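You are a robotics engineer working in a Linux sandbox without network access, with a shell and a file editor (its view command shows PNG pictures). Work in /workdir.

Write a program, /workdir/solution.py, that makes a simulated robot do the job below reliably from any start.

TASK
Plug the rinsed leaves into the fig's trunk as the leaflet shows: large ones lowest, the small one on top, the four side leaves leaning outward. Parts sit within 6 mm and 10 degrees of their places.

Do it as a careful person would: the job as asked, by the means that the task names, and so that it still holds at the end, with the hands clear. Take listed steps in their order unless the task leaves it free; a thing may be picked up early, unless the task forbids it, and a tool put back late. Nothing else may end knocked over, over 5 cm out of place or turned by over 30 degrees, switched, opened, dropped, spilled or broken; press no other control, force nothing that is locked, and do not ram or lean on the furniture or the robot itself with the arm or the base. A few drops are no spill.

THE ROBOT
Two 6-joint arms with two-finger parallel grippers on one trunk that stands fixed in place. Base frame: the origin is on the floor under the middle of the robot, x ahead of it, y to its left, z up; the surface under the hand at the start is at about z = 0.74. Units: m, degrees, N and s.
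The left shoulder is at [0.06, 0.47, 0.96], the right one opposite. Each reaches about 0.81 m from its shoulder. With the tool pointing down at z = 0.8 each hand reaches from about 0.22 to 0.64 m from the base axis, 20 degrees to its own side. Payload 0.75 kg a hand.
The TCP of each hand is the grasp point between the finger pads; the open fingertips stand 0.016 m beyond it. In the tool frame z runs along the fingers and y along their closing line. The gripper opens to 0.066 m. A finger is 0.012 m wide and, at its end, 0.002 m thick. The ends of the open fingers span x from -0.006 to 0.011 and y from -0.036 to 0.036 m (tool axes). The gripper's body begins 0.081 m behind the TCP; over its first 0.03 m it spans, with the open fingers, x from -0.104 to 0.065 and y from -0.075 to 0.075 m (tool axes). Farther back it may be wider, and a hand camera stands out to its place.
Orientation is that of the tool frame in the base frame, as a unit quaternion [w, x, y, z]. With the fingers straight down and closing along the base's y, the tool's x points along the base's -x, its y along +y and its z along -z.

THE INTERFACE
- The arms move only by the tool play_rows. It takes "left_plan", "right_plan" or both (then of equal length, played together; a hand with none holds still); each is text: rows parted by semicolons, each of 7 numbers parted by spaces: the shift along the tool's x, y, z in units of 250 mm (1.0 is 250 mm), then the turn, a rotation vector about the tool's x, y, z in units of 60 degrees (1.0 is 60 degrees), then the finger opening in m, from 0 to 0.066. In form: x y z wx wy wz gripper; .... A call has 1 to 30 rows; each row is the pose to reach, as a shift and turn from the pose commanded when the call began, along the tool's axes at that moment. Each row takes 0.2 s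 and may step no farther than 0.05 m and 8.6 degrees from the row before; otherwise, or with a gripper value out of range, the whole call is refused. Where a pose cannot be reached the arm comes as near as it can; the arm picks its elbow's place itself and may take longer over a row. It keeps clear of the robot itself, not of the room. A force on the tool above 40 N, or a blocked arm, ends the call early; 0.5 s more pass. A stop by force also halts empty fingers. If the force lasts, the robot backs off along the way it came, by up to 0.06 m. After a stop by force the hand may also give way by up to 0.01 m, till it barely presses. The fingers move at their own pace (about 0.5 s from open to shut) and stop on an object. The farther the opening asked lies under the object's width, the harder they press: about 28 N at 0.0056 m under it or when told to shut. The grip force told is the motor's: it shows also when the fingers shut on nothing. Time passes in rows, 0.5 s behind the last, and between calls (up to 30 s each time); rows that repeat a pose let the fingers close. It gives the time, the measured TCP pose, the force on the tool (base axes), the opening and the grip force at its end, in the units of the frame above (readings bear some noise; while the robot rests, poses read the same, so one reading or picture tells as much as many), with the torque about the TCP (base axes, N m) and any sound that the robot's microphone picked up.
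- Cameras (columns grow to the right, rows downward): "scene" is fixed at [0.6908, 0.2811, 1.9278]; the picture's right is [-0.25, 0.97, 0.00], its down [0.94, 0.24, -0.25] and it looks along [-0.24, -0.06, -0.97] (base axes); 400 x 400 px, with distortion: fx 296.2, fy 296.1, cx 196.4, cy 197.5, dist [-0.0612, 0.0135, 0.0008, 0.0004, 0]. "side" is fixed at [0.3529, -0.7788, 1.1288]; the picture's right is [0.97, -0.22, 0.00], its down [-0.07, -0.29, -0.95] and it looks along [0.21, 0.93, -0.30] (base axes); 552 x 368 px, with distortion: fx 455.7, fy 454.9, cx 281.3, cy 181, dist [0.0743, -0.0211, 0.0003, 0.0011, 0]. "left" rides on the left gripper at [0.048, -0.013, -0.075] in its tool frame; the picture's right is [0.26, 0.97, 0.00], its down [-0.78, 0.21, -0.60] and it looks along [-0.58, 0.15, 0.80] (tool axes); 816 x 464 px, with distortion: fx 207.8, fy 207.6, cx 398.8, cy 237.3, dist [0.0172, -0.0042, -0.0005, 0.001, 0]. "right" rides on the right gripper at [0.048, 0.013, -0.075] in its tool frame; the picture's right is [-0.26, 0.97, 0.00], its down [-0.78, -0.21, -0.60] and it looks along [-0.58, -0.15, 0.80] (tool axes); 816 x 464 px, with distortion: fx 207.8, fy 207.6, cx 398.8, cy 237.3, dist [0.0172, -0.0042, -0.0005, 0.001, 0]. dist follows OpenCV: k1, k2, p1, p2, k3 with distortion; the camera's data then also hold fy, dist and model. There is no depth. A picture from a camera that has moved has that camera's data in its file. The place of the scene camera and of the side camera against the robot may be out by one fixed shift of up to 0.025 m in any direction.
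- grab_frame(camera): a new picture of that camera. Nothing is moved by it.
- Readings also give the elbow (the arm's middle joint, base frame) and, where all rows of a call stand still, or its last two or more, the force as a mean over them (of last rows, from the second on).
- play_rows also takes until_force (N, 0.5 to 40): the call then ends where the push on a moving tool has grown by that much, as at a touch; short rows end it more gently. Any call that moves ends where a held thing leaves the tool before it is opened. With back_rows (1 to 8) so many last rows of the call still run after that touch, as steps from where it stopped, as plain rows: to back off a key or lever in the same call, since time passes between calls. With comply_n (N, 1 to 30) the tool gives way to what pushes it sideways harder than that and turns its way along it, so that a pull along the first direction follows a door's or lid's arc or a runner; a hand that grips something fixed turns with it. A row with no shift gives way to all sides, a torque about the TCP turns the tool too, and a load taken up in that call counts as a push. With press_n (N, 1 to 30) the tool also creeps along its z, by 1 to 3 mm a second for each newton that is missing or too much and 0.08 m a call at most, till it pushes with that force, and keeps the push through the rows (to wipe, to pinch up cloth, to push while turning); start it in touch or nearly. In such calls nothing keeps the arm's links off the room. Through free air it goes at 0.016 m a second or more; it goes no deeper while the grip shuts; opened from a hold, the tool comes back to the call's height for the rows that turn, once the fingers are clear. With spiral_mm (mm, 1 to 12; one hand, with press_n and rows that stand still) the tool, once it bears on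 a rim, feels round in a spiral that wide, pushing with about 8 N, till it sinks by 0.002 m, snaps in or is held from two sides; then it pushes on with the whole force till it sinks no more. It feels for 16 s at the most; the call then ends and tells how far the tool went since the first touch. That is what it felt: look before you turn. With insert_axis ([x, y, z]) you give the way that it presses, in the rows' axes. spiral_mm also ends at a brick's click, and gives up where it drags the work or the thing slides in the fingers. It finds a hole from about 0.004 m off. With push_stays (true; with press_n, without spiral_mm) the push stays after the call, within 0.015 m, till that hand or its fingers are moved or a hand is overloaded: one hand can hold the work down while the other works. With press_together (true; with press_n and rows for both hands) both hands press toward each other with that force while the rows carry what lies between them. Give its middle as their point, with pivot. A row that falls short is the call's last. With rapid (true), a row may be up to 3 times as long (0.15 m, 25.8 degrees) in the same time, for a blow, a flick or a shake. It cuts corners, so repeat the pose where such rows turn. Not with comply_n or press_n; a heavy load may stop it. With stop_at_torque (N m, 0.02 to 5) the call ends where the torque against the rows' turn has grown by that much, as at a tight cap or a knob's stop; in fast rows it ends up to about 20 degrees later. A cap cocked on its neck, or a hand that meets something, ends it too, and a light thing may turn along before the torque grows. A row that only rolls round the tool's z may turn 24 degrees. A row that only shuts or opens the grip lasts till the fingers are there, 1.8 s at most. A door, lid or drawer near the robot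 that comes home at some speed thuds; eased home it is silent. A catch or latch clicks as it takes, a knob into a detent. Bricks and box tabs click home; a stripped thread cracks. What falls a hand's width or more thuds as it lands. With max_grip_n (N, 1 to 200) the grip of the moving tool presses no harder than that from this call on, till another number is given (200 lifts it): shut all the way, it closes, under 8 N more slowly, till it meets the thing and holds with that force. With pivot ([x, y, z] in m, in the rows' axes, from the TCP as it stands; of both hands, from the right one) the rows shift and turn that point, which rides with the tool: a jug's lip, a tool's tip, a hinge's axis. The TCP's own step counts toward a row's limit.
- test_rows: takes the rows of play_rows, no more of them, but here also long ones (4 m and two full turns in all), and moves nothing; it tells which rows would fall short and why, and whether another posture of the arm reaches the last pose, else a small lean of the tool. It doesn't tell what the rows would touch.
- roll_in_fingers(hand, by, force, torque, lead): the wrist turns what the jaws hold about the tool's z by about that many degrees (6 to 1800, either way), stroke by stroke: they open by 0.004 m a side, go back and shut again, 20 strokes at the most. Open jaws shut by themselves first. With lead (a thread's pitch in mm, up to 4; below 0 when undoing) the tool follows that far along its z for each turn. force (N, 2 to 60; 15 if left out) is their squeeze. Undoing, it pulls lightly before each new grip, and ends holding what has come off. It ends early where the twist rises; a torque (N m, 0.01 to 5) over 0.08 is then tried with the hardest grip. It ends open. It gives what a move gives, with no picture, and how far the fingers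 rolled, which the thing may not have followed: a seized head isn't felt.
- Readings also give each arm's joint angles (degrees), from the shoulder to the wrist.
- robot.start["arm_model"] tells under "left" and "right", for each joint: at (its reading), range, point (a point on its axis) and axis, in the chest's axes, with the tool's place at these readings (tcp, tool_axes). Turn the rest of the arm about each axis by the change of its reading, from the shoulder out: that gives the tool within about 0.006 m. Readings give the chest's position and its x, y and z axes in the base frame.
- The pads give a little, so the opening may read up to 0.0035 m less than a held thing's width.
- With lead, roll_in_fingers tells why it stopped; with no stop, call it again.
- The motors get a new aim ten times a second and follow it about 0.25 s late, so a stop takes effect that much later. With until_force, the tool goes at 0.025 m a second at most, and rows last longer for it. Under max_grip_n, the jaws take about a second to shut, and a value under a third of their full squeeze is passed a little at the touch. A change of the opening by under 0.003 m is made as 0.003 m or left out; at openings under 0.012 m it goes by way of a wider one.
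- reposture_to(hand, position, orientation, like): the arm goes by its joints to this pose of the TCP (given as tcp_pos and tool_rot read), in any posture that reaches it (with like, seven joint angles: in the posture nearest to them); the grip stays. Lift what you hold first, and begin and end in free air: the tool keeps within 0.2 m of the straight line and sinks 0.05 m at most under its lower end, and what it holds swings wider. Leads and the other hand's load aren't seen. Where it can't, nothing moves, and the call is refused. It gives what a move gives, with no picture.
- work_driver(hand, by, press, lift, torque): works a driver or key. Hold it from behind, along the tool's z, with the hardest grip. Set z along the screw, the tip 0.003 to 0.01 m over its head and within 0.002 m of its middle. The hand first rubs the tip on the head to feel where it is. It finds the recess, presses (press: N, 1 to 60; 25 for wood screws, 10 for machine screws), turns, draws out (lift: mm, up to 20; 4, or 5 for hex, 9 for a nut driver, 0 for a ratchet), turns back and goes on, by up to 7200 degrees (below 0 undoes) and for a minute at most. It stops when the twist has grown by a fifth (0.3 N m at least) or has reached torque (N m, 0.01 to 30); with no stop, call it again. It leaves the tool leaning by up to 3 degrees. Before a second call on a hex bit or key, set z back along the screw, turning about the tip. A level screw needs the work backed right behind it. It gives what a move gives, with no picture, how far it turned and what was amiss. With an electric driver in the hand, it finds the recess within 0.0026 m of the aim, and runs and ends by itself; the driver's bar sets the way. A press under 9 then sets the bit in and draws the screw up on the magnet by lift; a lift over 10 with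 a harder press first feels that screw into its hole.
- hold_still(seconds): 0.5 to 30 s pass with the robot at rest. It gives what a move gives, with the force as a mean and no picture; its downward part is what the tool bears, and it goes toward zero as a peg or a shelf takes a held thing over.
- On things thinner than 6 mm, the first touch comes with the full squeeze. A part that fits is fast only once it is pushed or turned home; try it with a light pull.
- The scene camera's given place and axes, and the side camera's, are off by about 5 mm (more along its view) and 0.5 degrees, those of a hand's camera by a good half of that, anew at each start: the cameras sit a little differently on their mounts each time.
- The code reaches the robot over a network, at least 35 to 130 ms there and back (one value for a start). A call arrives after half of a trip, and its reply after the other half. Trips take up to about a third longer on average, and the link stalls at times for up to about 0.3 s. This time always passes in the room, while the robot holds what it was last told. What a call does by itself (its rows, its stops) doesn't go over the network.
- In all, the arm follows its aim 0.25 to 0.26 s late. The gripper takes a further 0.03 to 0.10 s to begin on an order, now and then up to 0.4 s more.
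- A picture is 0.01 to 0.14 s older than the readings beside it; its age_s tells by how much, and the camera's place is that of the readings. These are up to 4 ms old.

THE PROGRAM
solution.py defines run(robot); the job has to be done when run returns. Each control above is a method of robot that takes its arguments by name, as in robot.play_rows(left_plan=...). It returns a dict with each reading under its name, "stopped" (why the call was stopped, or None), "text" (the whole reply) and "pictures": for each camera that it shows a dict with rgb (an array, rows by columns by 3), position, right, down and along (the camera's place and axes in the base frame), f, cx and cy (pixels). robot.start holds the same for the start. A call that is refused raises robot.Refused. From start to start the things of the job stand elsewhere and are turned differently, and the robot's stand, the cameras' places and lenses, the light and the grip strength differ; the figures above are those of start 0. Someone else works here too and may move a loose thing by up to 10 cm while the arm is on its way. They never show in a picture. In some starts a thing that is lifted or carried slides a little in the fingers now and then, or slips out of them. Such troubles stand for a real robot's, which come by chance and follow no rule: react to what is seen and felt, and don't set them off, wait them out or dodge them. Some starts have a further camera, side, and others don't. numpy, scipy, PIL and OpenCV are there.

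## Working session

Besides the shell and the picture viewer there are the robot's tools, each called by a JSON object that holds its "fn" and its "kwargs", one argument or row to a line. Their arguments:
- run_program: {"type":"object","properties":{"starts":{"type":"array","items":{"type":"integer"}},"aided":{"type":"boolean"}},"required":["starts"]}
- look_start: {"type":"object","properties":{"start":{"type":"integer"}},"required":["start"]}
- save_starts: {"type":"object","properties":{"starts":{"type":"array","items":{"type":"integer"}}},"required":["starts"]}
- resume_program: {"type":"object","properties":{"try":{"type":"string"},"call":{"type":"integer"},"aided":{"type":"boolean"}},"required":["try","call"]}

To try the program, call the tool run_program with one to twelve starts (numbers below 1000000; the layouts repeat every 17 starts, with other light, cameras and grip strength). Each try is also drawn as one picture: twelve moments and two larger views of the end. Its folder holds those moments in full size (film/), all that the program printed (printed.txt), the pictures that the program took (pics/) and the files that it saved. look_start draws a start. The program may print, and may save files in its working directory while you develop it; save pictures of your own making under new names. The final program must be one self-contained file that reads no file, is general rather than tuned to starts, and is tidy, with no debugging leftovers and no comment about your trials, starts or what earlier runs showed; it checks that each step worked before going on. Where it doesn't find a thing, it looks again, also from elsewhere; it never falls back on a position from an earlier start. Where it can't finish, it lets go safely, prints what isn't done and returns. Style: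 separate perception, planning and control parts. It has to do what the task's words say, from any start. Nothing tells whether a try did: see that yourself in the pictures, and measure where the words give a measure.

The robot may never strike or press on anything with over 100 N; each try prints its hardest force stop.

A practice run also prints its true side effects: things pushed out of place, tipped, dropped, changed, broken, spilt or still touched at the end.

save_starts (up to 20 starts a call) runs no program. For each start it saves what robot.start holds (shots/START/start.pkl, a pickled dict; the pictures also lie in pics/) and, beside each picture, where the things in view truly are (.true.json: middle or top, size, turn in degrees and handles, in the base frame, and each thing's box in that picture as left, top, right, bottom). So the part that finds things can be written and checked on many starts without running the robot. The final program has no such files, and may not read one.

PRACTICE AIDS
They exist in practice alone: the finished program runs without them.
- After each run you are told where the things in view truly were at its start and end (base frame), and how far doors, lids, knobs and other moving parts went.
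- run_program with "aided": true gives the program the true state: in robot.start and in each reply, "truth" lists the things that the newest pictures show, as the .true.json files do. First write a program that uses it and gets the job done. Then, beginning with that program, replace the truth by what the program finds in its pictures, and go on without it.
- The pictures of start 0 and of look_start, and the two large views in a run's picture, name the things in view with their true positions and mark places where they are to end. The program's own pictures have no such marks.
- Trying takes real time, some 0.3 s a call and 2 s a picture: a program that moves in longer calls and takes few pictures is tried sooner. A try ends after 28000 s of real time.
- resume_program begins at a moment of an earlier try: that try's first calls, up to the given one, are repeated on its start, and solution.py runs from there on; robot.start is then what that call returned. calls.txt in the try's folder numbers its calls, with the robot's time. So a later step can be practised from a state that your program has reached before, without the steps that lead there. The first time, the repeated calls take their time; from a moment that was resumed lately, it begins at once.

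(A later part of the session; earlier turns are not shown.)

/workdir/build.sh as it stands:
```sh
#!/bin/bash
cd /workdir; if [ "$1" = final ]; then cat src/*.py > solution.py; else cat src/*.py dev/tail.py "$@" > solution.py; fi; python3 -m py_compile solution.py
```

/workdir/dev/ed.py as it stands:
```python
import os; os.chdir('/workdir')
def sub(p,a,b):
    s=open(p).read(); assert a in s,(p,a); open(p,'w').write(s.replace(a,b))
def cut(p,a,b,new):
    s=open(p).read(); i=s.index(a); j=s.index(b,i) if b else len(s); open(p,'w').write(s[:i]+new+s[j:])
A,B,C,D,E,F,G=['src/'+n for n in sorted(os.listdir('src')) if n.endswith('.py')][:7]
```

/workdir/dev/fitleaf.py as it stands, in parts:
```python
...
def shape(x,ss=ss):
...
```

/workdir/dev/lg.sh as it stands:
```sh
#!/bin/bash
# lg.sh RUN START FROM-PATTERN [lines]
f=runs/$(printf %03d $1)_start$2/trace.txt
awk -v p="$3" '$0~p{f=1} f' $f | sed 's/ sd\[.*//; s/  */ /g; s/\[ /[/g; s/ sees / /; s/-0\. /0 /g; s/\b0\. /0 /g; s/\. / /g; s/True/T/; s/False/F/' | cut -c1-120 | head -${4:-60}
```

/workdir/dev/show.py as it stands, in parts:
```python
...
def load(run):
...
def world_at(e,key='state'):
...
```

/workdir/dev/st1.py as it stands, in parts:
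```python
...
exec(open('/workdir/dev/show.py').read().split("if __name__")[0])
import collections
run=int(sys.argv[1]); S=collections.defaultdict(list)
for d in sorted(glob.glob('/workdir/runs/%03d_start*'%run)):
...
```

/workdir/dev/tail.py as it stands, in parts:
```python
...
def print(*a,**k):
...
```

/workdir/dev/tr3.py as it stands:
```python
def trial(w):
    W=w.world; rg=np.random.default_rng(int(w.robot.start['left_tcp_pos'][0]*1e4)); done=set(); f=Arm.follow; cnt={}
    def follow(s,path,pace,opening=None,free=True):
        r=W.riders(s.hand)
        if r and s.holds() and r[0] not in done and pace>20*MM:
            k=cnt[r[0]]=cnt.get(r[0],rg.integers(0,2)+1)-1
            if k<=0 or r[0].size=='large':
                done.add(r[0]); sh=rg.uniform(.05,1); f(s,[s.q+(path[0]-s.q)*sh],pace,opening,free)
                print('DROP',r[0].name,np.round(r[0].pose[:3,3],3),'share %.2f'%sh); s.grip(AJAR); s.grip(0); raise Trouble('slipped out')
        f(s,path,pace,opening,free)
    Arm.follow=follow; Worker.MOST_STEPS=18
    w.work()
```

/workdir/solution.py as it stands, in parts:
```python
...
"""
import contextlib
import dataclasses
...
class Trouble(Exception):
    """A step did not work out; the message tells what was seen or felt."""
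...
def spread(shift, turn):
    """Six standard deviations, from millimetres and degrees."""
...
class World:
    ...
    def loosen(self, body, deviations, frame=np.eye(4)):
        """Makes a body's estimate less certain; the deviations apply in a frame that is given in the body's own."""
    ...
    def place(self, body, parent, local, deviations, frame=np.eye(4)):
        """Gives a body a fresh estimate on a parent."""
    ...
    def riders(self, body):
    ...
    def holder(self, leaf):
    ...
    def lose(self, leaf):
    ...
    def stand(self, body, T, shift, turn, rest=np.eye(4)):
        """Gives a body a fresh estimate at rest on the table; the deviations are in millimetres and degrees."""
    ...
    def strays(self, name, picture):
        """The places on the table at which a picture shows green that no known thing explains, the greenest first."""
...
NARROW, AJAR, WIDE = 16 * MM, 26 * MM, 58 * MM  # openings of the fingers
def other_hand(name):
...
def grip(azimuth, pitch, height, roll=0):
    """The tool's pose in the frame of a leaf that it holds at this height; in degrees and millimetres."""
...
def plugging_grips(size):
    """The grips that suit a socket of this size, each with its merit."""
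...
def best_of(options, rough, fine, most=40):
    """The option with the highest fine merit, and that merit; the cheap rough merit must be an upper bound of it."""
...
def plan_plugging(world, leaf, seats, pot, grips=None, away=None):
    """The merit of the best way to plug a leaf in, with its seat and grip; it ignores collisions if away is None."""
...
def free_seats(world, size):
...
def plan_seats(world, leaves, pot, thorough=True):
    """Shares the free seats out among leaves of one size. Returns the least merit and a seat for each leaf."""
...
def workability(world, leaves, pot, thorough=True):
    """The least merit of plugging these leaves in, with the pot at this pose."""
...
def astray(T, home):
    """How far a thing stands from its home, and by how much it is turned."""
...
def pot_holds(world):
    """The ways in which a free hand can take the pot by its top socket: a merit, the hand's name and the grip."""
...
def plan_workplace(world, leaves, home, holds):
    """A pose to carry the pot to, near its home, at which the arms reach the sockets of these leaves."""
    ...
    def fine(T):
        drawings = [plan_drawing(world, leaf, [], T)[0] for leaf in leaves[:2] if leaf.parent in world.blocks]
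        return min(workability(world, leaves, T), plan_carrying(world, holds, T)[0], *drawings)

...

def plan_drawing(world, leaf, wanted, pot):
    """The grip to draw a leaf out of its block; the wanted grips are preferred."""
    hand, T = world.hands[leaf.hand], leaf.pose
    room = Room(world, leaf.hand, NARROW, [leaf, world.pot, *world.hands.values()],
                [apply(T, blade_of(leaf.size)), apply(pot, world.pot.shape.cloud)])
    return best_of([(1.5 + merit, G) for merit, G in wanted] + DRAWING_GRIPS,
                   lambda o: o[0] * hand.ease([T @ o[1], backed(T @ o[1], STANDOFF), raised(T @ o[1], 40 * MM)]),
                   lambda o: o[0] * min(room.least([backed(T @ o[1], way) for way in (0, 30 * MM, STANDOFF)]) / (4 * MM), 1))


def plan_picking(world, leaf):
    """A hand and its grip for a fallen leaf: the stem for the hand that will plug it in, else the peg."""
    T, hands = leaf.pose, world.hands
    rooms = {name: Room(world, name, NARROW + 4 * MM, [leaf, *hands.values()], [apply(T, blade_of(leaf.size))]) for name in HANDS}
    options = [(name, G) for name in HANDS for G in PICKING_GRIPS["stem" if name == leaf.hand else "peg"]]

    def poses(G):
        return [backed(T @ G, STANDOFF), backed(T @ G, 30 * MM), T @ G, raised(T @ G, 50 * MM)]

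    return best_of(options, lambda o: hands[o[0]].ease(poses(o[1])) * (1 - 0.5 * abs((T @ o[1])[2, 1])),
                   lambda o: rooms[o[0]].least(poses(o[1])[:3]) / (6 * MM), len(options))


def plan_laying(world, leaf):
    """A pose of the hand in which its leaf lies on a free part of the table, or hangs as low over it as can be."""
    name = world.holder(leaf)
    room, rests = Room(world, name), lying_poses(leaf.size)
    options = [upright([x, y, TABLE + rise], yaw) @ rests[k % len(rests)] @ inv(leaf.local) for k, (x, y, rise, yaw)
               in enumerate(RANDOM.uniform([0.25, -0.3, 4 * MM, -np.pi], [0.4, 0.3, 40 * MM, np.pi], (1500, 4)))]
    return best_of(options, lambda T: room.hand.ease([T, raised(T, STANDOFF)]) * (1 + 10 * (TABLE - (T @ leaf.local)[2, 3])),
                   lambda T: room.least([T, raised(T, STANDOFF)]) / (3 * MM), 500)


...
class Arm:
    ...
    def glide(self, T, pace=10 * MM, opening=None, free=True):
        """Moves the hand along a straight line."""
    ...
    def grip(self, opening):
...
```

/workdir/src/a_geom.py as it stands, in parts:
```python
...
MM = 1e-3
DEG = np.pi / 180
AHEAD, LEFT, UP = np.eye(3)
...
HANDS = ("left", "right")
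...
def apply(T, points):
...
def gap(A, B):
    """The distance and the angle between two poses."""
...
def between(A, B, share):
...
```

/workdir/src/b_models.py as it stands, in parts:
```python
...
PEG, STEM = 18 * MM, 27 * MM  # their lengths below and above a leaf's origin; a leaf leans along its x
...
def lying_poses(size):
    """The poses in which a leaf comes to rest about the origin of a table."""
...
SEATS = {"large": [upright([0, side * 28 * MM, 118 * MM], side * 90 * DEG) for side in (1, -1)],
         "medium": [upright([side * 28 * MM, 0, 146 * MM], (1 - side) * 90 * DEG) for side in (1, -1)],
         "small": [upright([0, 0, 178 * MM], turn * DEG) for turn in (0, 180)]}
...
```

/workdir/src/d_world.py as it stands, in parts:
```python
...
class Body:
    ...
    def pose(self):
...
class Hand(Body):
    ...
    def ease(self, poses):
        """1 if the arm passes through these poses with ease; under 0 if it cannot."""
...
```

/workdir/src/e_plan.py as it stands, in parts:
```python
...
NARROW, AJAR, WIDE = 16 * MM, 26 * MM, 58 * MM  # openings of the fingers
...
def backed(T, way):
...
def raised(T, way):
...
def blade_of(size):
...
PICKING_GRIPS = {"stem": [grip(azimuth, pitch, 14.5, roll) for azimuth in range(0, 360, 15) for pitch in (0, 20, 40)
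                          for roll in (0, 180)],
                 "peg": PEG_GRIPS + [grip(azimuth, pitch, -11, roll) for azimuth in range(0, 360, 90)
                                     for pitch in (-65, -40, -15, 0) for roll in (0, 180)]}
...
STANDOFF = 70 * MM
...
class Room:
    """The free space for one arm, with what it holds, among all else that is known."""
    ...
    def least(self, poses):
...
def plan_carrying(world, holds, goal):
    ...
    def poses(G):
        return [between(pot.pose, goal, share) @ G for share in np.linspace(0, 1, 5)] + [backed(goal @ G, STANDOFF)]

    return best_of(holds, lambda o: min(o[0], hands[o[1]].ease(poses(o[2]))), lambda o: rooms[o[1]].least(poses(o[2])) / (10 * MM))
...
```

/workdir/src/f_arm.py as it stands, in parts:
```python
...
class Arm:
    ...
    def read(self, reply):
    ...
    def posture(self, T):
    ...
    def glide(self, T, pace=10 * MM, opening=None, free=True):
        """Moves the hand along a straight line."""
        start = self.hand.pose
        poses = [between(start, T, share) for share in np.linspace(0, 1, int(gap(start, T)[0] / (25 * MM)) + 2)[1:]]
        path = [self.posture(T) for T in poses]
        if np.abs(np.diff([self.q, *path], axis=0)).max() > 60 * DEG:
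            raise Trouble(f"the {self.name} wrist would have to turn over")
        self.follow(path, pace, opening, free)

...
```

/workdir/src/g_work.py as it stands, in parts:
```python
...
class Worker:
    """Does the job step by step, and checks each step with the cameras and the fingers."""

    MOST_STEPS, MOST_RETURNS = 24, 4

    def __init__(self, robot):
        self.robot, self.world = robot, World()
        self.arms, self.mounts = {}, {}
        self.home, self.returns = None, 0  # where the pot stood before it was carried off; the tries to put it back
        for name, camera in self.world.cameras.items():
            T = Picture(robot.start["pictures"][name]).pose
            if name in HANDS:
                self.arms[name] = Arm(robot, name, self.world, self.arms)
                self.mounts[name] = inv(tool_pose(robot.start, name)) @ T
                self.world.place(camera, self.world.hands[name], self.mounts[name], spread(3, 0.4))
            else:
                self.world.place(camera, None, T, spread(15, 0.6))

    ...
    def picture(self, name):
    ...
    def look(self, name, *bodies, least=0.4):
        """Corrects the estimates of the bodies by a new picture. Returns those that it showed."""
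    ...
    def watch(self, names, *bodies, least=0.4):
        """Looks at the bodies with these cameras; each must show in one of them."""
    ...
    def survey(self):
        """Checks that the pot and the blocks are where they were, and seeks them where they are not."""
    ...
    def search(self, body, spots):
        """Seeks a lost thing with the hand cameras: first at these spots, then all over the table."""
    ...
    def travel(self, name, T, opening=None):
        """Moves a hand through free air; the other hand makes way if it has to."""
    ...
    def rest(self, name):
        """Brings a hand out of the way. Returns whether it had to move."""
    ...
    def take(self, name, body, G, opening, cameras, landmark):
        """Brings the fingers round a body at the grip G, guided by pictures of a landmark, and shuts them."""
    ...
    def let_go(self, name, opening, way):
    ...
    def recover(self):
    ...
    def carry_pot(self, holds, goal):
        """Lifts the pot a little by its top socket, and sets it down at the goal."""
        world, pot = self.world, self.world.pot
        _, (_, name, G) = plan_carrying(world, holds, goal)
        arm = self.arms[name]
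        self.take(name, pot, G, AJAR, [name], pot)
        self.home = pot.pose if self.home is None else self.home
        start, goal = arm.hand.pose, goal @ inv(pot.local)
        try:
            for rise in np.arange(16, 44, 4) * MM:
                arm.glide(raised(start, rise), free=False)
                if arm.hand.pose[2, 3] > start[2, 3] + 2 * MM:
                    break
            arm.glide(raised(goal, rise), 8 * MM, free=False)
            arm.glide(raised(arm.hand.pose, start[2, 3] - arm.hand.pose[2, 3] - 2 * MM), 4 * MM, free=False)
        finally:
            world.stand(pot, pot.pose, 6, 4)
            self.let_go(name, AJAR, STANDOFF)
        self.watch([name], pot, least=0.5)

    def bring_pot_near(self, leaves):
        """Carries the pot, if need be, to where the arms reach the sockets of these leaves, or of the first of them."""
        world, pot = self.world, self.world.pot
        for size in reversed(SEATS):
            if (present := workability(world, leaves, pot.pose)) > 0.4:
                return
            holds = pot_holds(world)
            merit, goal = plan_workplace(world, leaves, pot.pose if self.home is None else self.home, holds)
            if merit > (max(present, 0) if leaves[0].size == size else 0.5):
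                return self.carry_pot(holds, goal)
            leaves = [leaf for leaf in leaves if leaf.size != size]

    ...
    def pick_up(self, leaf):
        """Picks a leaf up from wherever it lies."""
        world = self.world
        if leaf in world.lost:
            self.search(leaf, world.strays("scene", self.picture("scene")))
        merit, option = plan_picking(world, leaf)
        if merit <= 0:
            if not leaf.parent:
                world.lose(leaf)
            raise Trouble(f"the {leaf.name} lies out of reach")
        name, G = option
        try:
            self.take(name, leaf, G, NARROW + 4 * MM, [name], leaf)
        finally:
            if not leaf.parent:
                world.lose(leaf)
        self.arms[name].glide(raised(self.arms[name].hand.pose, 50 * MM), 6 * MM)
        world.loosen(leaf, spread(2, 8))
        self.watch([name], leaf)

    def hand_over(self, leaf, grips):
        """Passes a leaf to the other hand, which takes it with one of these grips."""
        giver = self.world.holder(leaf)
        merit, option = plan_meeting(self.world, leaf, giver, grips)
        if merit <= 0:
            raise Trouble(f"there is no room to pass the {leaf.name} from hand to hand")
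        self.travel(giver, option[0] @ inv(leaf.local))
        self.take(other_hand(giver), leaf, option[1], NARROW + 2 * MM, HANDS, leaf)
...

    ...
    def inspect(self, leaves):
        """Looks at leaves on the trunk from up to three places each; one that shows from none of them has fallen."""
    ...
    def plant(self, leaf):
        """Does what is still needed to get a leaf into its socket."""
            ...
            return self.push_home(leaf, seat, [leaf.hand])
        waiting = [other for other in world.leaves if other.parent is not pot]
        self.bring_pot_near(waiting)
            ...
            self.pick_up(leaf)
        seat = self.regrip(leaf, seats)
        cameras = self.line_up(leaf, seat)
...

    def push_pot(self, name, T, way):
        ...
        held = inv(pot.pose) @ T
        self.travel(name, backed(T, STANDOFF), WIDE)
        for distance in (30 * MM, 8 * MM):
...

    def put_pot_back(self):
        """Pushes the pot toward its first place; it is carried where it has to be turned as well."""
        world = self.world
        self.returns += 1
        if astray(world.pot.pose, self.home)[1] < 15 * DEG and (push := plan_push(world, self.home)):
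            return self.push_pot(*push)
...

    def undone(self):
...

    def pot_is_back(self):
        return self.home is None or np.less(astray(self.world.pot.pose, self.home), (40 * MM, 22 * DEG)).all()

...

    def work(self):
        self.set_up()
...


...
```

```bash
cd /workdir; dev/lg.sh 26 35 'carry_pot' 34; echo; dev/lg.sh 26 35 'DROP large leaf of the short' 40 | grep -v -E 'withdraw|rest'; echo; dev/lg.sh 26 36 'DROP large leaf of the short' 30| grep -v -E 'withdraw|rest';  echo; dev/lg.sh 26 34 'DROP large' 44| grep -v -E 'withdraw|rest'; cat dev/full.py
```

```text
[c11 t16 r39 cpu21] carry_pot 
 [c11 t16 r39 cpu21] take left pot pot
 [c11 t16 r39 cpu21] travel left
 #6 l pot: T n215 s0.93 m6 [-21.6 -6.3 -10.7 1.7 -2 -5.8]
 glide l [1.1 1.1 1.8 0.3] F [-8 5 2.]
 settle [1.1 1.1 1.8 0.3] x1 [1.1 0.9 1 0.3]
 #7 l pot: T n279 s0.83 m0 [0.5 -0.7 0.4 0 0 -0.1]
 glide l [1.1 0.9 1.3 0.2] F [-8 7 2.]
 #8 l pot: T n263 s0.83 m0 [0.6 0.7 -0.3 0.1 -0.1 0.2]
 glide l [-1.7 -0.4 1.2 0.3] F [-8 8 2.]
 settle [-1.7 -0.4 1.2 0.3] x2 [-0.7 0.4 -1.2 0.6]
 #9 l pot: T n276 s0.84 m0 [0.1 0.1 0.3 0 -0.1 0 ]
 grip l 0 -> 0.0119
 glide l [-1.1 1.8 -15.5 1.3] F [13 -11 -8.]
 glide l [-1.3 1.9 -19.4 1.7] F [0 2 -9.]
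 glide l [-1.5 1.5 -22.7 2.2] F [5 -4 -11.]
 glide l [-1.8 1.5 -27.2 2.1] F [14 -12 -13.]
 glide l [-2 2.8 -31.1 2.7] F [1 -2 -10.]
 glide l [-1 3.2 -34.5 2.7] F [8 -7 -15.]
 glide l [-2.2 2.8 -36.4 2.9] F [14 -10 -14.]
 [c30 t65 r67 cpu22] let_go left
 grip l 0.026000000000000002 -> 0.0259
 glide l [0.5 -0.8 -3.2 0.3] F [9 -7 -5.]
 glide l [0.6 1.6 -3 0.3] F [8 -6 -4.]
Trying again: the left wrist would have to turn over.
[c33 t71 r69 cpu22] recover 
 [c33 t71 r69 cpu22] withdraw left
 [c33 t71 r69 cpu22] rest left
 [c35 t76 r72 cpu22] withdraw right
 [c35 t76 r72 cpu22] rest right
 [c36 t77 r72 cpu22] withdraw left
 [c36 t77 r72 cpu22] rest left
 [c37 t78 r72 cpu22] withdraw right
 [c37 t78 r72 cpu22] rest right

DROP large leaf of the short block [0.41 -0.22 0.81] share 0.11
 grip r 0.026000000000000002 -> 0.0262
 grip r 0 -> 0.0
Trying again: slipped out.
[c264 t416 r373 cpu53] recover 
 grip r 0.016 -> 0.0161
[c271 t430 r380 cpu54] survey 
 #82 s pot: T n179 s0.79 m1 [-0.5 -0.3 0 0 0.1 -0.1]
 #82 s long block: T n195 s0.91 m1 [-0.2 0 0.3 0 0 -0.1]
 #82 s short block: T n124 s0.87 m0 [0.1 -0.1 0 0 0 0 ]
[c272 t430 r381 cpu55] plant large leaf of the short block
[c272 t430 r381 cpu55] pick_up large leaf of the short block
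[c273 t430 r382 cpu55] search large leaf of the short block
 [c273 t430 r382 cpu55] view right
 #84 r large leaf : T n146 s0.93 m0 [0.9 1.5 0.2 -1.4 -1 -1.9]
Trying again: the large leaf of the short block lies out of reach.
[c275 t434 r385 cpu56] recover 
[c280 t442 r389 cpu56] survey 
 #85 s pot: T n166 s0.81 m0 [-0.3 -0.2 0 0 0 0 ]
 #85 s long block: T n192 s0.91 m1 [-0.1 0 0.2 0 0 -0.1]
 #85 s short block: T n124 s0.86 m0 [0.1 -0.1 0 0 0 0 ]
[c281 t442 r389 cpu57] plant large leaf of the short block
[c281 t442 r389 cpu57] pick_up large leaf of the short block
[c282 t442 r390 cpu57] search large leaf of the short block

DROP large leaf of the short block [0.36 -0.02 0.92] share 0.79
 grip r 0.026000000000000002 -> 0.0262
 grip r 0 -> 0.0
Trying again: slipped out.
[c176 t301 r288 cpu45] recover 
 grip r 0.016 -> 0.016
[c182 t309 r293 cpu45] survey 
 #70 s pot: T n155 s0.82 m0 [0.1 0.2 0.1 0 0 0 ]
 #70 s long block: T n198 s0.83 m0 [0 0 0.2 0 0 0 ]
 #70 s short block: T n112 s0.94 m2 [-0.4 -0.1 -0.2 0 0.1 0 ]
[c183 t309 r293 cpu46] plant large leaf of the short block
[c183 t309 r294 cpu46] pick_up large leaf of the short block
[c184 t309 r294 cpu46] search large leaf of the short block
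 [c184 t309 r294 cpu46] view right
 #72 r large leaf : T n164 s0.93 m1 [-5.4 -8.3 3.9 -5.3 3.3 1.8]
Trying again: the large leaf of the short block lies out of reach.
[c186 t314 r298 cpu47] recover 

DROP large leaf of the long block [0.58 0.07 0.92] share 0.23
 grip l 0.026000000000000002 -> 0.0262
 grip l 0 -> 0.0
Trying again: slipped out.
[c55 t112 r100 cpu21] recover 
 grip l 0.016 -> 0.016
[c61 t122 r104 cpu22] survey 
 #19 s pot: T n77 s0.72 m0 [0.6 1.4 -0.4 0 0 0.1]
 #19 s long block: T n174 s0.74 m11 [-2 0.3 3.3 0.1 0.1 0 ]
 #19 s short block: T n134 s0.79 m0 [0 0.2 -0.5 0.1 0 0 ]
[c62 t122 r105 cpu22] plant large leaf of the long block
[c62 t122 r109 cpu25] carry_pot 
 [c62 t122 r109 cpu25] take right pot pot
 [c62 t122 r109 cpu25] travel right
 #20 r pot: T n349 s0.88 m0 [0.6 1.7 1.3 0.3 -0.5 0 ]
 glide r [0 -0.7 -4.3 0.4] F [5 14 -3.]
 settle [0 -0.7 -4.3 0.4] x4 [-0.1 -0.2 0.7 0.6]
 #21 r pot: T n356 s0.85 m0 [-0.3 0.3 0.3 0 0 0.2]
 glide r [-0.2 -0.7 -4.6 0.5] F [5 14 -3.]
 settle [-0.2 -0.7 -4.6 0.5] x1 [0 0.2 0.7 0.5]
 #22 r pot: T n352 s0.88 m0 [-0.1 0.3 -0.1 0 0 0.2]
 glide r [-0.3 -0.4 -3 0.4] F [6 13 -3.]
 settle [-0.3 -0.4 -3 0.4] x1 [-0.2 -0.1 0.5 0.4]
 #23 r pot: T n336 s0.84 m0 [0.2 0.3 -0.2 0 0 0.1]
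 grip r 0 -> 0.012
 glide r [-1.2 -1.1 -15.8 0.7] F [4 7 -8.]
 glide r [-1.8 -1.2 -18.7 1.8] F [5 14 -11.]
 glide r [-1.9 -0.9 -21.5 2.2] F [5 14 -14.]
 [c81 t158 r131 cpu26] let_go right
 grip r 0.026000000000000002 -> 0.0258
 glide r [-0.3 -0.1 0.6 0.2] F [-2 -9 1.]
 glide r [-0.5 -1 1.2 0.2] F [-4 -13 0.]
Trying again: the right wrist would have to turn over.
[c84 t164 r134 cpu26] recover 
exec(open('/workdir/dev/show.py').read().split("if __name__")[0])
L={e['n']:e for e in load(sys.argv[1])['log']}; s=float(sys.argv[3]) if len(sys.argv)>3 else .85
ims=[draw(pic_of(L[n]),[(f[4],(255,0,255) if r else (255,255,0)) for _,r,f,_ in L[n]['fits'] if f],None,s,.7) for n in map(int,sys.argv[2].split(','))]
mont(ims,max(1,1400//max(i.shape[1] for i in ims)),'/workdir/tmp/a.png')
```

```bash
cd /workdir; python3 dev/full.py 26:35 84 .8 && cp tmp/a.png tmp/b1.png; python3 dev/full.py 26:36 72 .8 && cp tmp/a.png tmp/b2.png; python3 dev/full.py 26:34 27,25 .8; python3 - <<'E'
import cv2,numpy as np
a=[cv2.imread('/workdir/tmp/'+n) for n in('b1.png','b2.png','a.png')]
a=[a[0][:371,:653],a[1][:371,:653],a[2][:371,:1306]]
top=np.hstack(a[:2]); bot=np.zeros_like(top); bot[:a[2].shape[0],:a[2].shape[1]]=a[2]
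cv2.imwrite('/workdir/tmp/a.png',np.vstack([top,bot]))
E
```

```text
(no output)
```

View /workdir/tmp/a.png

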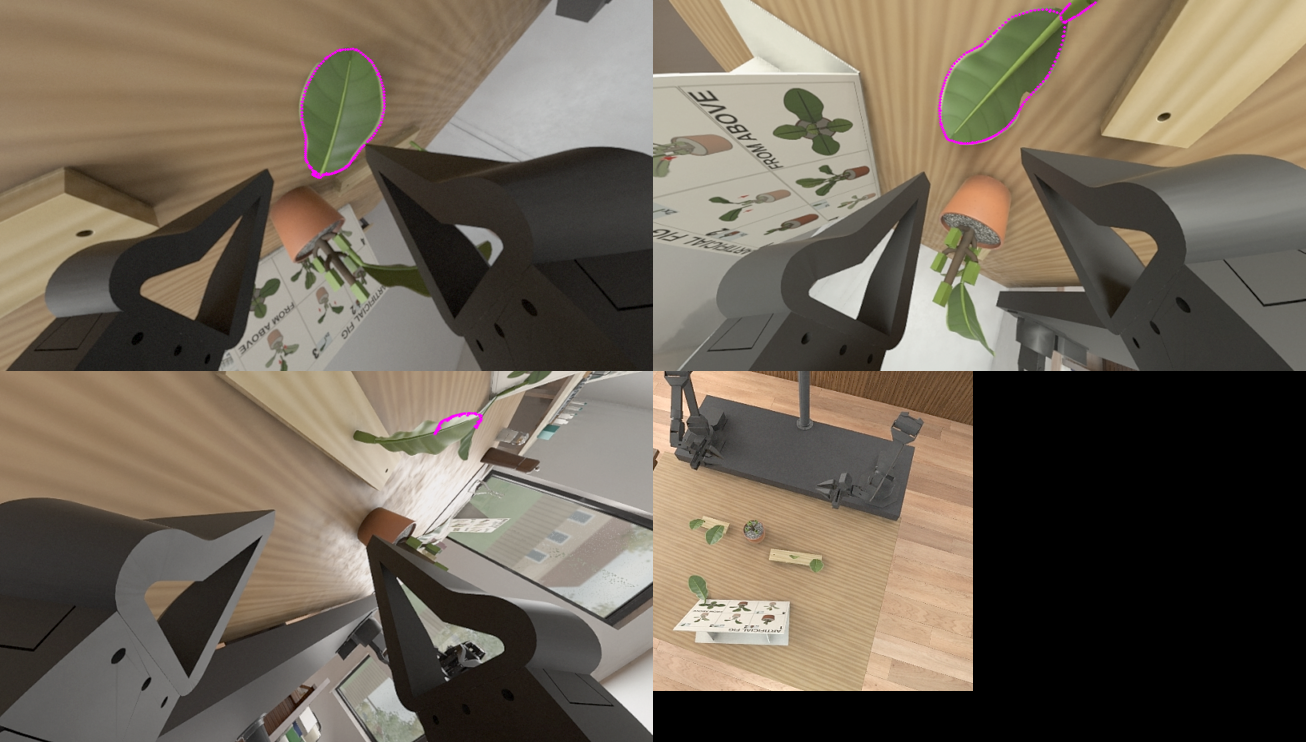

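```bash
cd /workdir; cat > tmp/e.py <<'E'
exec(open('dev/ed.py').read())
sub(F,'''        poses = [between(start, T, share) for share in np.linspace(0, 1, int(gap(start, T)[0] / (25 * MM)) + 2)[1:]]
        path = [self.posture(T) for T in poses]
''','''        count = int(max(np.divide(gap(start, T), (25 * MM, 8 * DEG)))) + 1
        path = [self.posture(between(start, T, (k + 1) / count)) for k in range(count)]
''')
sub(E,'''        return [between(pot.pose, goal, share) @ G for share in np.linspace(0, 1, 5)] + [backed(goal @ G, STANDOFF)]
''','''        way = [raised(between(pot.pose, goal, share) @ G, 25 * MM) for share in np.linspace(0, 1, 5)]
        return [pot.pose @ G, *way, goal @ G, backed(goal @ G, STANDOFF)]
''')
E
python3 tmp/e.py; cat > tmp/k1.py <<'E'
import os; os.environ['OMP_NUM_THREADS']=os.environ['OPENBLAS_NUM_THREADS']='1'
exec(open('/workdir/dev/show.py').read())
def study(W,leaf):
    T=leaf.pose; hands=W.hands; out=[]
    for name in HANDS:
        room=Room(W,name,NARROW+4*MM,[leaf,*hands.values()],[apply(T,blade_of(leaf.size))])
        for kind,Gs in PICKING_GRIPS.items():
            P=lambda G:[backed(T@G,STANDOFF),backed(T@G,30*MM),T@G,raised(T@G,50*MM)]
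            ok=[G for G in Gs if hands[name].ease(P(G))>0]; r=[room.least(P(G)[:3]) for G in ok]
            out.append('%s %s reach %d best %.0f'%(name[0],kind,len(ok),max(r,default=-1)*1e3))
    return out
for r,n in (('26:35',84),('26:36',72)):
    L={e['n']:e for e in load(r)['log']}; W,by=world_at(L[n],'after'); W.limit=.76; leaf=by['large leaf of the short block']; W.lost.discard(leaf)
    print(leaf.pose[:3,3],'axis',leaf.pose[:3,2],'up in leaf',leaf.pose[2,:3],'pot',W.pot.pose[:2,3],study(W,leaf))
for s in SEATS:
    for T in lying_poses(s): print(s,'origin z %.0f peg tip z %.0f stem z %.0f'%(T[2,3]*1e3,apply(T,-UP*PEG)[2]*1e3,apply(T,UP*.0145)[2]*1e3),T[2,:3])
E
python3 tmp/k1.py
```

```text
[ 0.45 -0.04  0.75] axis [-0.63 -0.46  0.62] up in leaf [-0.5  -0.6   0.62] pot [ 0.53 -0.06] ['l stem reach 30 best 4', 'l peg reach 3 best -10', 'r stem reach 42 best -2', 'r peg reach 0 best -1000']
[ 0.51 -0.24  0.77] axis [ 0.29  0.54 -0.79] up in leaf [ 0.62  0.06 -0.79] pot [ 0.49 -0.01] ['l stem reach 0 best -1000', 'l peg reach 0 best -1000', 'r stem reach 7 best -11', 'r peg reach 19 best 7']
large origin z 14 peg tip z 3 stem z 23 [-0.53 -0.57  0.63]
large origin z 14 peg tip z 3 stem z 23 [-0.53  0.57  0.63]
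large origin z 35 peg tip z 50 stem z 23 [ 0.57  0.   -0.82]
medium origin z 12 peg tip z 4 stem z 18 [-0.69 -0.57  0.45]
medium origin z 12 peg tip z 4 stem z 18 [-0.69  0.57  0.45]
medium origin z 25 peg tip z 36 stem z 16 [ 0.78  0.   -0.63]
small origin z 7 peg tip z 3 stem z 10 [-0.84 -0.5   0.21]
small origin z 7 peg tip z 3 stem z 10 [-0.84  0.5   0.21]
small origin z 11 peg tip z 15 stem z 7 [ 0.97  0.   -0.24]
```

```bash
cd /workdir; cat > tmp/e.py <<'E'
exec(open('dev/ed.py').read())
cut(E,'def plan_picking(','def plan_laying','''def plan_picking(world, leaf):
    """A hand and its grip to pick a leaf up, and the hand that can then get at the stem to plug it in."""
    T, hands = leaf.pose, world.hands
    rooms = {name: Room(world, name, NARROW + 4 * MM, [leaf, *hands.values()], [apply(T, blade_of(leaf.size))]) for name in HANDS}
    options = [(name, G, name if part == "stem" else other_hand(name))
               for name in HANDS for part, grips in PICKING_GRIPS.items() for G in grips]

    def poses(G):
        return [backed(T @ G, STANDOFF), backed(T @ G, 30 * MM), T @ G, raised(T @ G, 50 * MM)]

    def liking(option):
        return (1 - 0.5 * abs((T @ option[1])[2, 1])) * (1 if option[2] == leaf.hand else 0.3)

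    return best_of(options, lambda o: liking(o) * hands[o[0]].ease(poses(o[1])),
                   lambda o: liking(o) * rooms[o[0]].least(poses(o[1])[:3]) / (6 * MM), len(options))


''')
cut(G,'    def bring_pot_near(','    def hand_over','''    def bring_pot_near(self, waiting):
        """Carries the pot, if need be, to where the arms reach the sockets of these leaves, or of the first few."""
        world, pot = self.world, self.world.pot
        for leaves in (waiting[:count] for count in range(len(waiting), 0, -1)):
            if (present := workability(world, leaves, pot.pose)) > 0.4:
                return
            holds = pot_holds(world)
            merit, goal = plan_workplace(world, leaves, pot.pose if self.home is None else self.home, holds)
            if merit > (0.5 if leaves[1:] else max(present, 0)):
                return self.carry_pot(holds, goal)

    def draw(self, leaf, G):
        """Draws a leaf out of its block with this grip."""
        world, name, arm, block, hole = self.world, leaf.hand, self.arms[leaf.hand], leaf.parent, leaf.local
        self.take(name, leaf, G, NARROW + 4 * MM, [name], block)
        start = arm.hand.pose
        arm.glide(raised(start, PEG + 15 * MM), 5 * MM)
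        if not self.look(name, leaf, block, least=0.5) and arm.holds():
            arm.glide(start, 4 * MM, free=False)
            world.place(leaf, block, hole, spread(0, 0))
            world.stand(block, block.pose, 8, 8)
            self.let_go(name, NARROW + 4 * MM, STANDOFF)
            raise Trouble(f"the {leaf.name} did not come out of its hole")

    def pick_up(self, leaf):
        """Picks a leaf up from wherever it lies, with either hand."""
        world = self.world
        if not leaf.parent:
            world.lose(leaf)
            self.search(leaf, world.strays("scene", self.picture("scene")))
        merit, option = plan_picking(world, leaf)
        if merit <= 0:
            raise Trouble(f"the {leaf.name} lies out of reach")
        name, G, plugger = option
        self.take(name, leaf, G, NARROW + 4 * MM, [name], leaf)
        leaf.hand = plugger
        self.arms[name].glide(raised(self.arms[name].hand.pose, 50 * MM), 6 * MM)
        world.loosen(leaf, spread(2, 8))
        self.watch([name], leaf)

    def lay_down(self, leaf):
        """Lays a leaf on the table, or lets go of it where it is if there is no way there."""
        world, name = self.world, self.world.holder(leaf)
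        with contextlib.suppress(Trouble):
            merit, T = plan_laying(world, leaf)
            if merit > 0:
                self.travel(name, raised(T, STANDOFF))
                self.arms[name].glide(T)
        world.place(leaf, None, leaf.pose, spread(10, 20))
        with contextlib.suppress(Trouble):
            self.arms[name].grip(AJAR)

''')
cut(G,'        waiting = [other for other','        seat = self.regrip','''        if not leaf.parent:
            return self.pick_up(leaf)
        waiting = [leaf] + [other for other in self.pending() if other is not leaf and other.parent is not pot]
        self.bring_pot_near(waiting)
        merit, seats = plan_seats(world, [other for other in waiting if other.size == leaf.size], pot.pose)
        seats = seats[:1] if seats[1:] and merit > 0.2 else free_seats(world, leaf.size)
        if leaf.parent in world.blocks:
            merit, option = plan_drawing(world, leaf, pot.pose, seats)
            if merit <= 0:
                return self.pick_up(leaf)
            self.draw(leaf, option[1])
''')
sub(E,'''def plan_drawing(world, leaf, wanted, pot):
    """The grip to draw a leaf out of its block; the wanted grips are preferred."""
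    hand, T = world.hands[leaf.hand], leaf.pose
''','''def plan_drawing(world, leaf, pot, seats=()):
    """The grip to draw a leaf out of its block; one that also serves for plugging it into one of the seats is preferred."""
    hand, T = world.hands[leaf.hand], leaf.pose
    wanted = [option for option in plugging_grips(leaf.size) if plan_plugging(world, leaf, seats, pot, [option])[0] > 0.7]
''')
sub(E,'plan_drawing(world, leaf, [], T)','plan_drawing(world, leaf, T)')
sub(G,'''        self.take(name, pot, G, AJAR, [name], pot)''','''        self.rest(other_hand(name))
        self.take(name, pot, G, AJAR, [name], pot)''')
sub(G,'''        self.travel(name, backed(T, STANDOFF), WIDE)''','''        self.rest(other_hand(name))
        self.travel(name, backed(T, STANDOFF), WIDE)''')
sub(G,'''        self.returns += 1
''','')
sub(G,'    MOST_STEPS, MOST_RETURNS = 24, 4\n','    MOST_STEPS, MOST_TRIES = 40, 8  # in all, and for one thing\n')
sub(G,'''        self.home, self.returns = None, 0  # where the pot stood before it was carried off; the tries to put it back
''','''        self.home, self.tries = None, collections.Counter()  # home is where the pot stood before it was carried off
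''')
sub(A,'import contextlib','import collections\nimport contextlib')
cut(G,'    def pot_is_back(self):','    def work(self)','''    def pending(self):
        return [leaf for leaf in self.undone() if self.tries[leaf] < self.MOST_TRIES]

    def pot_is_back(self):
        return self.home is None or np.less(astray(self.world.pot.pose, self.home), (40 * MM, 22 * DEG)).all()

    def advance(self):
        """Does the next step of the job. Returns whether nothing was left to do."""
        world = self.world
        self.survey()
        held = next(filter(world.holder, world.leaves), None)
        if held and held not in self.pending():
            self.lay_down(held)
            self.recover()
        elif self.pending():
            leaf = held or self.pending()[0]
            self.tries[leaf] += 1
            self.plant(leaf)
        elif not self.pot_is_back() and self.tries[world.pot] < self.MOST_TRIES:
            self.tries[world.pot] += 1
            self.put_pot_back()
        else:
            for name in HANDS:
                self.rest(name)
            seen = self.look("scene", *world.riders(world.pot), least=0.5)
            self.inspect([leaf for leaf in world.riders(world.pot) if leaf not in seen or leaf in self.undone()])
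            return not self.pending()
        return False

    def leave(self):
        """Lays down whatever is still in a hand, and brings the hands clear."""
        for leaf in filter(self.world.holder, self.world.leaves):
            self.lay_down(leaf)
        self.recover()

''')
sub('dev/tr3.py','; Worker.MOST_STEPS=18','; Worker.MOST_TRIES=5')
E
python3 tmp/e.py; ./build.sh dev/tr3.py; python3 -m pyflakes solution.py 2>/dev/null | head; grep -n "def plant" -A32 src/g_work.py
```

```text
350:    def plant(self, leaf):
351-        """Does what is still needed to get a leaf into its socket."""
352-        world, pot = self.world, self.world.pot
353-        if leaf.parent is pot:
354-            seat = world.seat_of(leaf)
355-            merit, option = plan_plugging(world, leaf, [seat], pot.pose, away=[])
356-            if merit <= 0:
357-                raise Trouble(f"the {leaf.name} sits badly and is out of reach")
358-            self.take(leaf.hand, leaf, option[2], NARROW, [leaf.hand], pot)
359-            return self.push_home(leaf, seat, [leaf.hand])
360-        if not leaf.parent:
361-            return self.pick_up(leaf)
362-        waiting = [leaf] + [other for other in self.pending() if other is not leaf and other.parent is not pot]
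363-        self.bring_pot_near(waiting)
364-        merit, seats = plan_seats(world, [other for other in waiting if other.size == leaf.size], pot.pose)
365-        seats = seats[:1] if seats[1:] and merit > 0.2 else free_seats(world, leaf.size)
366-        if leaf.parent in world.blocks:
367-            merit, option = plan_drawing(world, leaf, pot.pose, seats)
368-            if merit <= 0:
369-                return self.pick_up(leaf)
370-            self.draw(leaf, option[1])
371-        seat = self.regrip(leaf, seats)
372-        cameras = self.line_up(leaf, seat)
373-        self.enter(leaf, seat, cameras)
374-        self.push_home(leaf, seat, cameras)
375-
376-    def push_pot(self, name, T, way):
377-        """Pushes the pot along the table, cradled between the tips of the open fingers."""
378-        world, pot, arm = self.world, self.world.pot, self.arms[name]
379-        held = inv(pot.pose) @ T
380-        self.rest(other_hand(name))
381-        self.travel(name, backed(T, STANDOFF), WIDE)
382-        for distance in (30 * MM, 8 * MM):
```

{"fn": "run_program", "kwargs": {
  "starts": [35,36,37,38]
}}

```text
start 35: the program ran to its end; ended at 1160 s after 723 calls; force stops 0; side effects: none; picture: runs/027_start35/film.png
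truly, at the start (base frame, m): potted fig trunk middle [0.585, -0.07, 0.829], turned -76.0 degrees; medium fig leaf middle [0.498, 0.267, 0.8], turned 18.0 degrees; small fig leaf middle [0.508, 0.16, 0.801], turned 18.0 degrees; large fig leaf middle [0.582, 0.073, 0.795], turned 18.0 degrees; large fig leaf middle [0.479, -0.225, 0.795], turned 20.0 degrees; medium fig leaf middle [0.494, -0.331, 0.8], turned 20.0 degrees; drying block middle [0.442, -0.294, 0.751], turned -70.0 degrees
truly, at the end (base frame, m): potted fig trunk middle [0.583, -0.067, 0.829], turned -75.0 degrees; medium fig leaf middle [0.646, -0.052, 0.923], turned 15.0 degrees; small fig leaf middle [0.597, -0.065, 0.957], turned 15.0 degrees; large fig leaf middle [0.56, 0.016, 0.891], turned 105.0 degrees; large fig leaf middle [0.606, -0.15, 0.891], turned -75.0 degrees; medium fig leaf middle [0.519, -0.084, 0.923], turned -165.0 degrees; drying block middle [0.441, -0.294, 0.751], turned -70.0 degrees; drying block middle [0.494, 0.156, 0.751], turned -72.0 degrees
#16 DROP large leaf of the long block [0.52 0.06 0.8 ] share 0.10
#16 Trying again: slipped out.
#72 DROP large leaf of the short block [ 0.41 -0.24  0.81] share 0.11
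#72 Trying again: slipped out.
#81 Trying again: the left arm was stopped: stopped in row 6 (left hand): the held thing left the tool; the commanded pose is now the measured one.
#133 DROP medium leaf of the long block [0.47 0.25 0.82] share 0.20
#133 Trying again: slipped out.
#141 Trying again: the left arm was stopped: it fell short.
#147 Trying again: the medium leaf of the long block is not where it was expected.
#201 DROP medium leaf of the short block [ 0.41 -0.1   0.9 ] share 0.62
#201 Trying again: slipped out.
#274 undone [] back True [11.  1.] END calls 723 pics 274 t 1160.3 real 1136 cpu 132

start 36: the program ran to its end; ended at 821 s after 504 calls; force stops 0; side effects: fig large a is still touched; picture: runs/027_start36/film.png
truly, at the start (base frame, m): potted fig trunk middle [0.595, -0.037, 0.829], turned -77.0 degrees; medium fig leaf middle [0.443, 0.304, 0.8], turned 9.0 degrees; small fig leaf middle [0.437, 0.197, 0.801], turned 9.0 degrees; large fig leaf middle [0.498, 0.1, 0.795], turned 9.0 degrees; large fig leaf middle [0.482, -0.195, 0.795], turned 19.0 degrees; medium fig leaf middle [0.496, -0.301, 0.8], turned 19.0 degrees; drying block middle [0.423, 0.194, 0.751], turned -81.0 degrees; drying block middle [0.444, -0.264, 0.751], turned -71.0 degrees
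truly, at the end (base frame, m): potted fig trunk middle [0.594, -0.036, 0.829], turned -78.0 degrees; medium fig leaf middle [0.259, 0.072, 0.769], turned 58.0 degrees; small fig leaf middle [0.281, 0.241, 0.755], turned -81.0 degrees; large fig leaf middle [0.19, 0.076, 0.749], turned -125.0 degrees; large fig leaf middle [0.577, 0.049, 0.891], turned 102.0 degrees; medium fig leaf middle [0.272, 0.027, 0.769], turned 70.0 degrees; drying block middle [0.443, -0.264, 0.751], turned -71.0 degrees; drying block middle [0.422, 0.195, 0.751], turned -81.0 degrees
#16 DROP large leaf of the long block [0.32 0.01 0.91] share 0.92
#16 Trying again: slipped out.
#22 Trying again: the left arm was stopped: it fell short.
#28 Trying again: the left arm was stopped: it fell short.
#34 Trying again: the left arm was stopped: it fell short.
#40 Trying again: the left arm was stopped: it fell short.
#46 DROP large leaf of the short block [ 0.46 -0.12  0.96] share 0.79
#46 Trying again: slipped out.
#102 DROP medium leaf of the long block [0.28 0.07 0.92] share 0.20
#102 Trying again: slipped out.
#105 Trying again: the medium leaf of the long block lies out of reach.
#108 Trying again: the medium leaf of the long block lies out of reach.
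#111 Trying again: the medium leaf of the long block lies out of reach.
#114 Trying again: the medium leaf of the long block lies out of reach.
#120 DROP medium leaf of the short block [ 0.42 -0.07  0.88] share 0.65
#120 Trying again: slipped out.
#123 Trying again: the medium leaf of the short block lies out of reach.
#126 Trying again: the medium leaf of the short block lies out of reach.
#129 Trying again: the medium leaf of the short block lies out of reach.
#132 Trying again: the medium leaf of the short block lies out of reach.
#139 DROP small leaf of the long block [0.47 0.17 0.89] share 0.78
#139 Trying again: slipped out.
#142 Trying again: the small leaf of the long block lies out of reach.
#146 Trying again: the small leaf of the long block is not where it was expected.
#152 Trying again: the right arm was stopped: it fell short.
#171 undone ['large leaf of the long block', 'medium leaf of the long block', 'medium leaf of the short block', 'small leaf of the long block'] back True [4. 0.] END calls 504 pics 171 t 820.7 real 746 cpu 95

start 37: the program ran to its end; ended at 1062 s after 740 calls; force stops 0; side effects: none; picture: runs/027_start37/film.png
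truly, at the start (base frame, m): potted fig trunk middle [0.611, -0.035, 0.829], turned -116.0 degrees; medium fig leaf middle [0.594, 0.34, 0.8], turned -31.0 degrees; small fig leaf middle [0.52, 0.262, 0.801], turned -31.0 degrees; large fig leaf middle [0.503, 0.15, 0.795], turned -31.0 degrees; large fig leaf middle [0.571, -0.225, 0.795], turned 24.0 degrees; medium fig leaf middle [0.596, -0.329, 0.8], turned 24.0 degrees; drying block middle [0.508, 0.27, 0.751], turned -121.0 degrees; drying block middle [0.54, -0.297, 0.751], turned -66.0 degrees
truly, at the end (base frame, m): potted fig trunk middle [0.593, -0.023, 0.829], turned -124.0 degrees; medium fig leaf middle [0.538, 0.012, 0.923], turned 146.0 degrees; small fig leaf middle [0.581, -0.015, 0.957], turned 146.0 degrees; large fig leaf middle [0.639, 0.05, 0.891], turned 56.0 degrees; large fig leaf middle [0.547, -0.096, 0.891], turned -124.0 degrees; medium fig leaf middle [0.647, -0.061, 0.923], turned -34.0 degrees; drying block middle [0.507, 0.271, 0.751], turned -121.0 degrees; drying block middle [0.539, -0.297, 0.751], turned -66.0 degrees
#17 DROP large leaf of the long block [0.45 0.16 0.81] share 0.12
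#17 Trying again: slipped out.
#72 DROP large leaf of the short block [ 0.54 -0.26  0.87] share 0.88
#72 Trying again: slipped out.
#129 DROP medium leaf of the long block [0.58 0.33 0.84] share 0.28
#129 Trying again: slipped out.
#169 DROP medium leaf of the short block [ 0.59 -0.33  0.85] share 0.36
#169 Trying again: slipped out.
#244 DROP small leaf of the long block [ 0.31 -0.04  0.97] share 0.67
#244 Trying again: slipped out.
#289 undone [] back True [23.  9.] END calls 740 pics 289 t 1062.2 real 1130 cpu 130

start 38: the program ran to its end; ended at 1112 s after 711 calls; force stops 0; side effects: none; picture: runs/027_start38/film.png
truly, at the start (base frame, m): potted fig trunk middle [0.605, -0.067, 0.829], turned -124.0 degrees; medium fig leaf middle [0.534, 0.294, 0.8], turned -10.0 degrees; small fig leaf middle [0.494, 0.194, 0.801], turned -10.0 degrees; large fig leaf middle [0.52, 0.083, 0.795], turned -10.0 degrees; large fig leaf middle [0.564, -0.269, 0.795], turned -28.0 degrees; medium fig leaf middle [0.496, -0.352, 0.8], turned -28.0 degrees; drying block middle [0.488, -0.288, 0.751], turned -118.0 degrees; drying block middle [0.48, 0.196, 0.751], turned -100.0 degrees
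truly, at the end (base frame, m): potted fig trunk middle [0.591, -0.058, 0.829], turned -126.0 degrees; medium fig leaf middle [0.221, -0.05, 0.769], turned 57.0 degrees; small fig leaf middle [0.434, 0.199, 0.756], turned 108.0 degrees; large fig leaf middle [0.642, 0.012, 0.891], turned 54.0 degrees; large fig leaf middle [0.541, -0.128, 0.891], turned -126.0 degrees; medium fig leaf middle [0.538, -0.019, 0.923], turned 144.0 degrees; drying block middle [0.479, 0.196, 0.751], turned -100.0 degrees; drying block middle [0.486, -0.289, 0.751], turned -118.0 degrees
#16 DROP large leaf of the long block [0.46 0.08 0.81] share 0.14
#16 Trying again: slipped out.
#66 DROP large leaf of the short block [ 0.42 -0.12  0.93] share 0.97
#66 Trying again: slipped out.
#121 DROP medium leaf of the long block [0.35 0.06 1.03] share 0.55
#121 Trying again: slipped out.
#127 Trying again: the left arm was stopped: it fell short.
#129 Trying again: the left arm was stopped: it fell short.
#135 Trying again: the left arm was stopped: it fell short.
#137 Trying again: the left arm was stopped: it fell short.
#155 DROP medium leaf of the short block [0.33 0.06 0.91] share 0.26
#155 Trying again: slipped out.
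#208 DROP small leaf of the long block [0.49 0.21 0.82] share 0.46
#208 Trying again: slipped out.
#211 Trying again: the small leaf of the long block lies out of reach.
#214 Trying again: the small leaf of the long block lies out of reach.
#217 Trying again: the small leaf of the long block lies out of reach.
#220 Trying again: the small leaf of the long block lies out of reach.
#235 undone ['medium leaf of the long block', 'small leaf of the long block'] back True [30.  0.] END calls 711 pics 235 t 1112.2 real 1061 cpu 119
```

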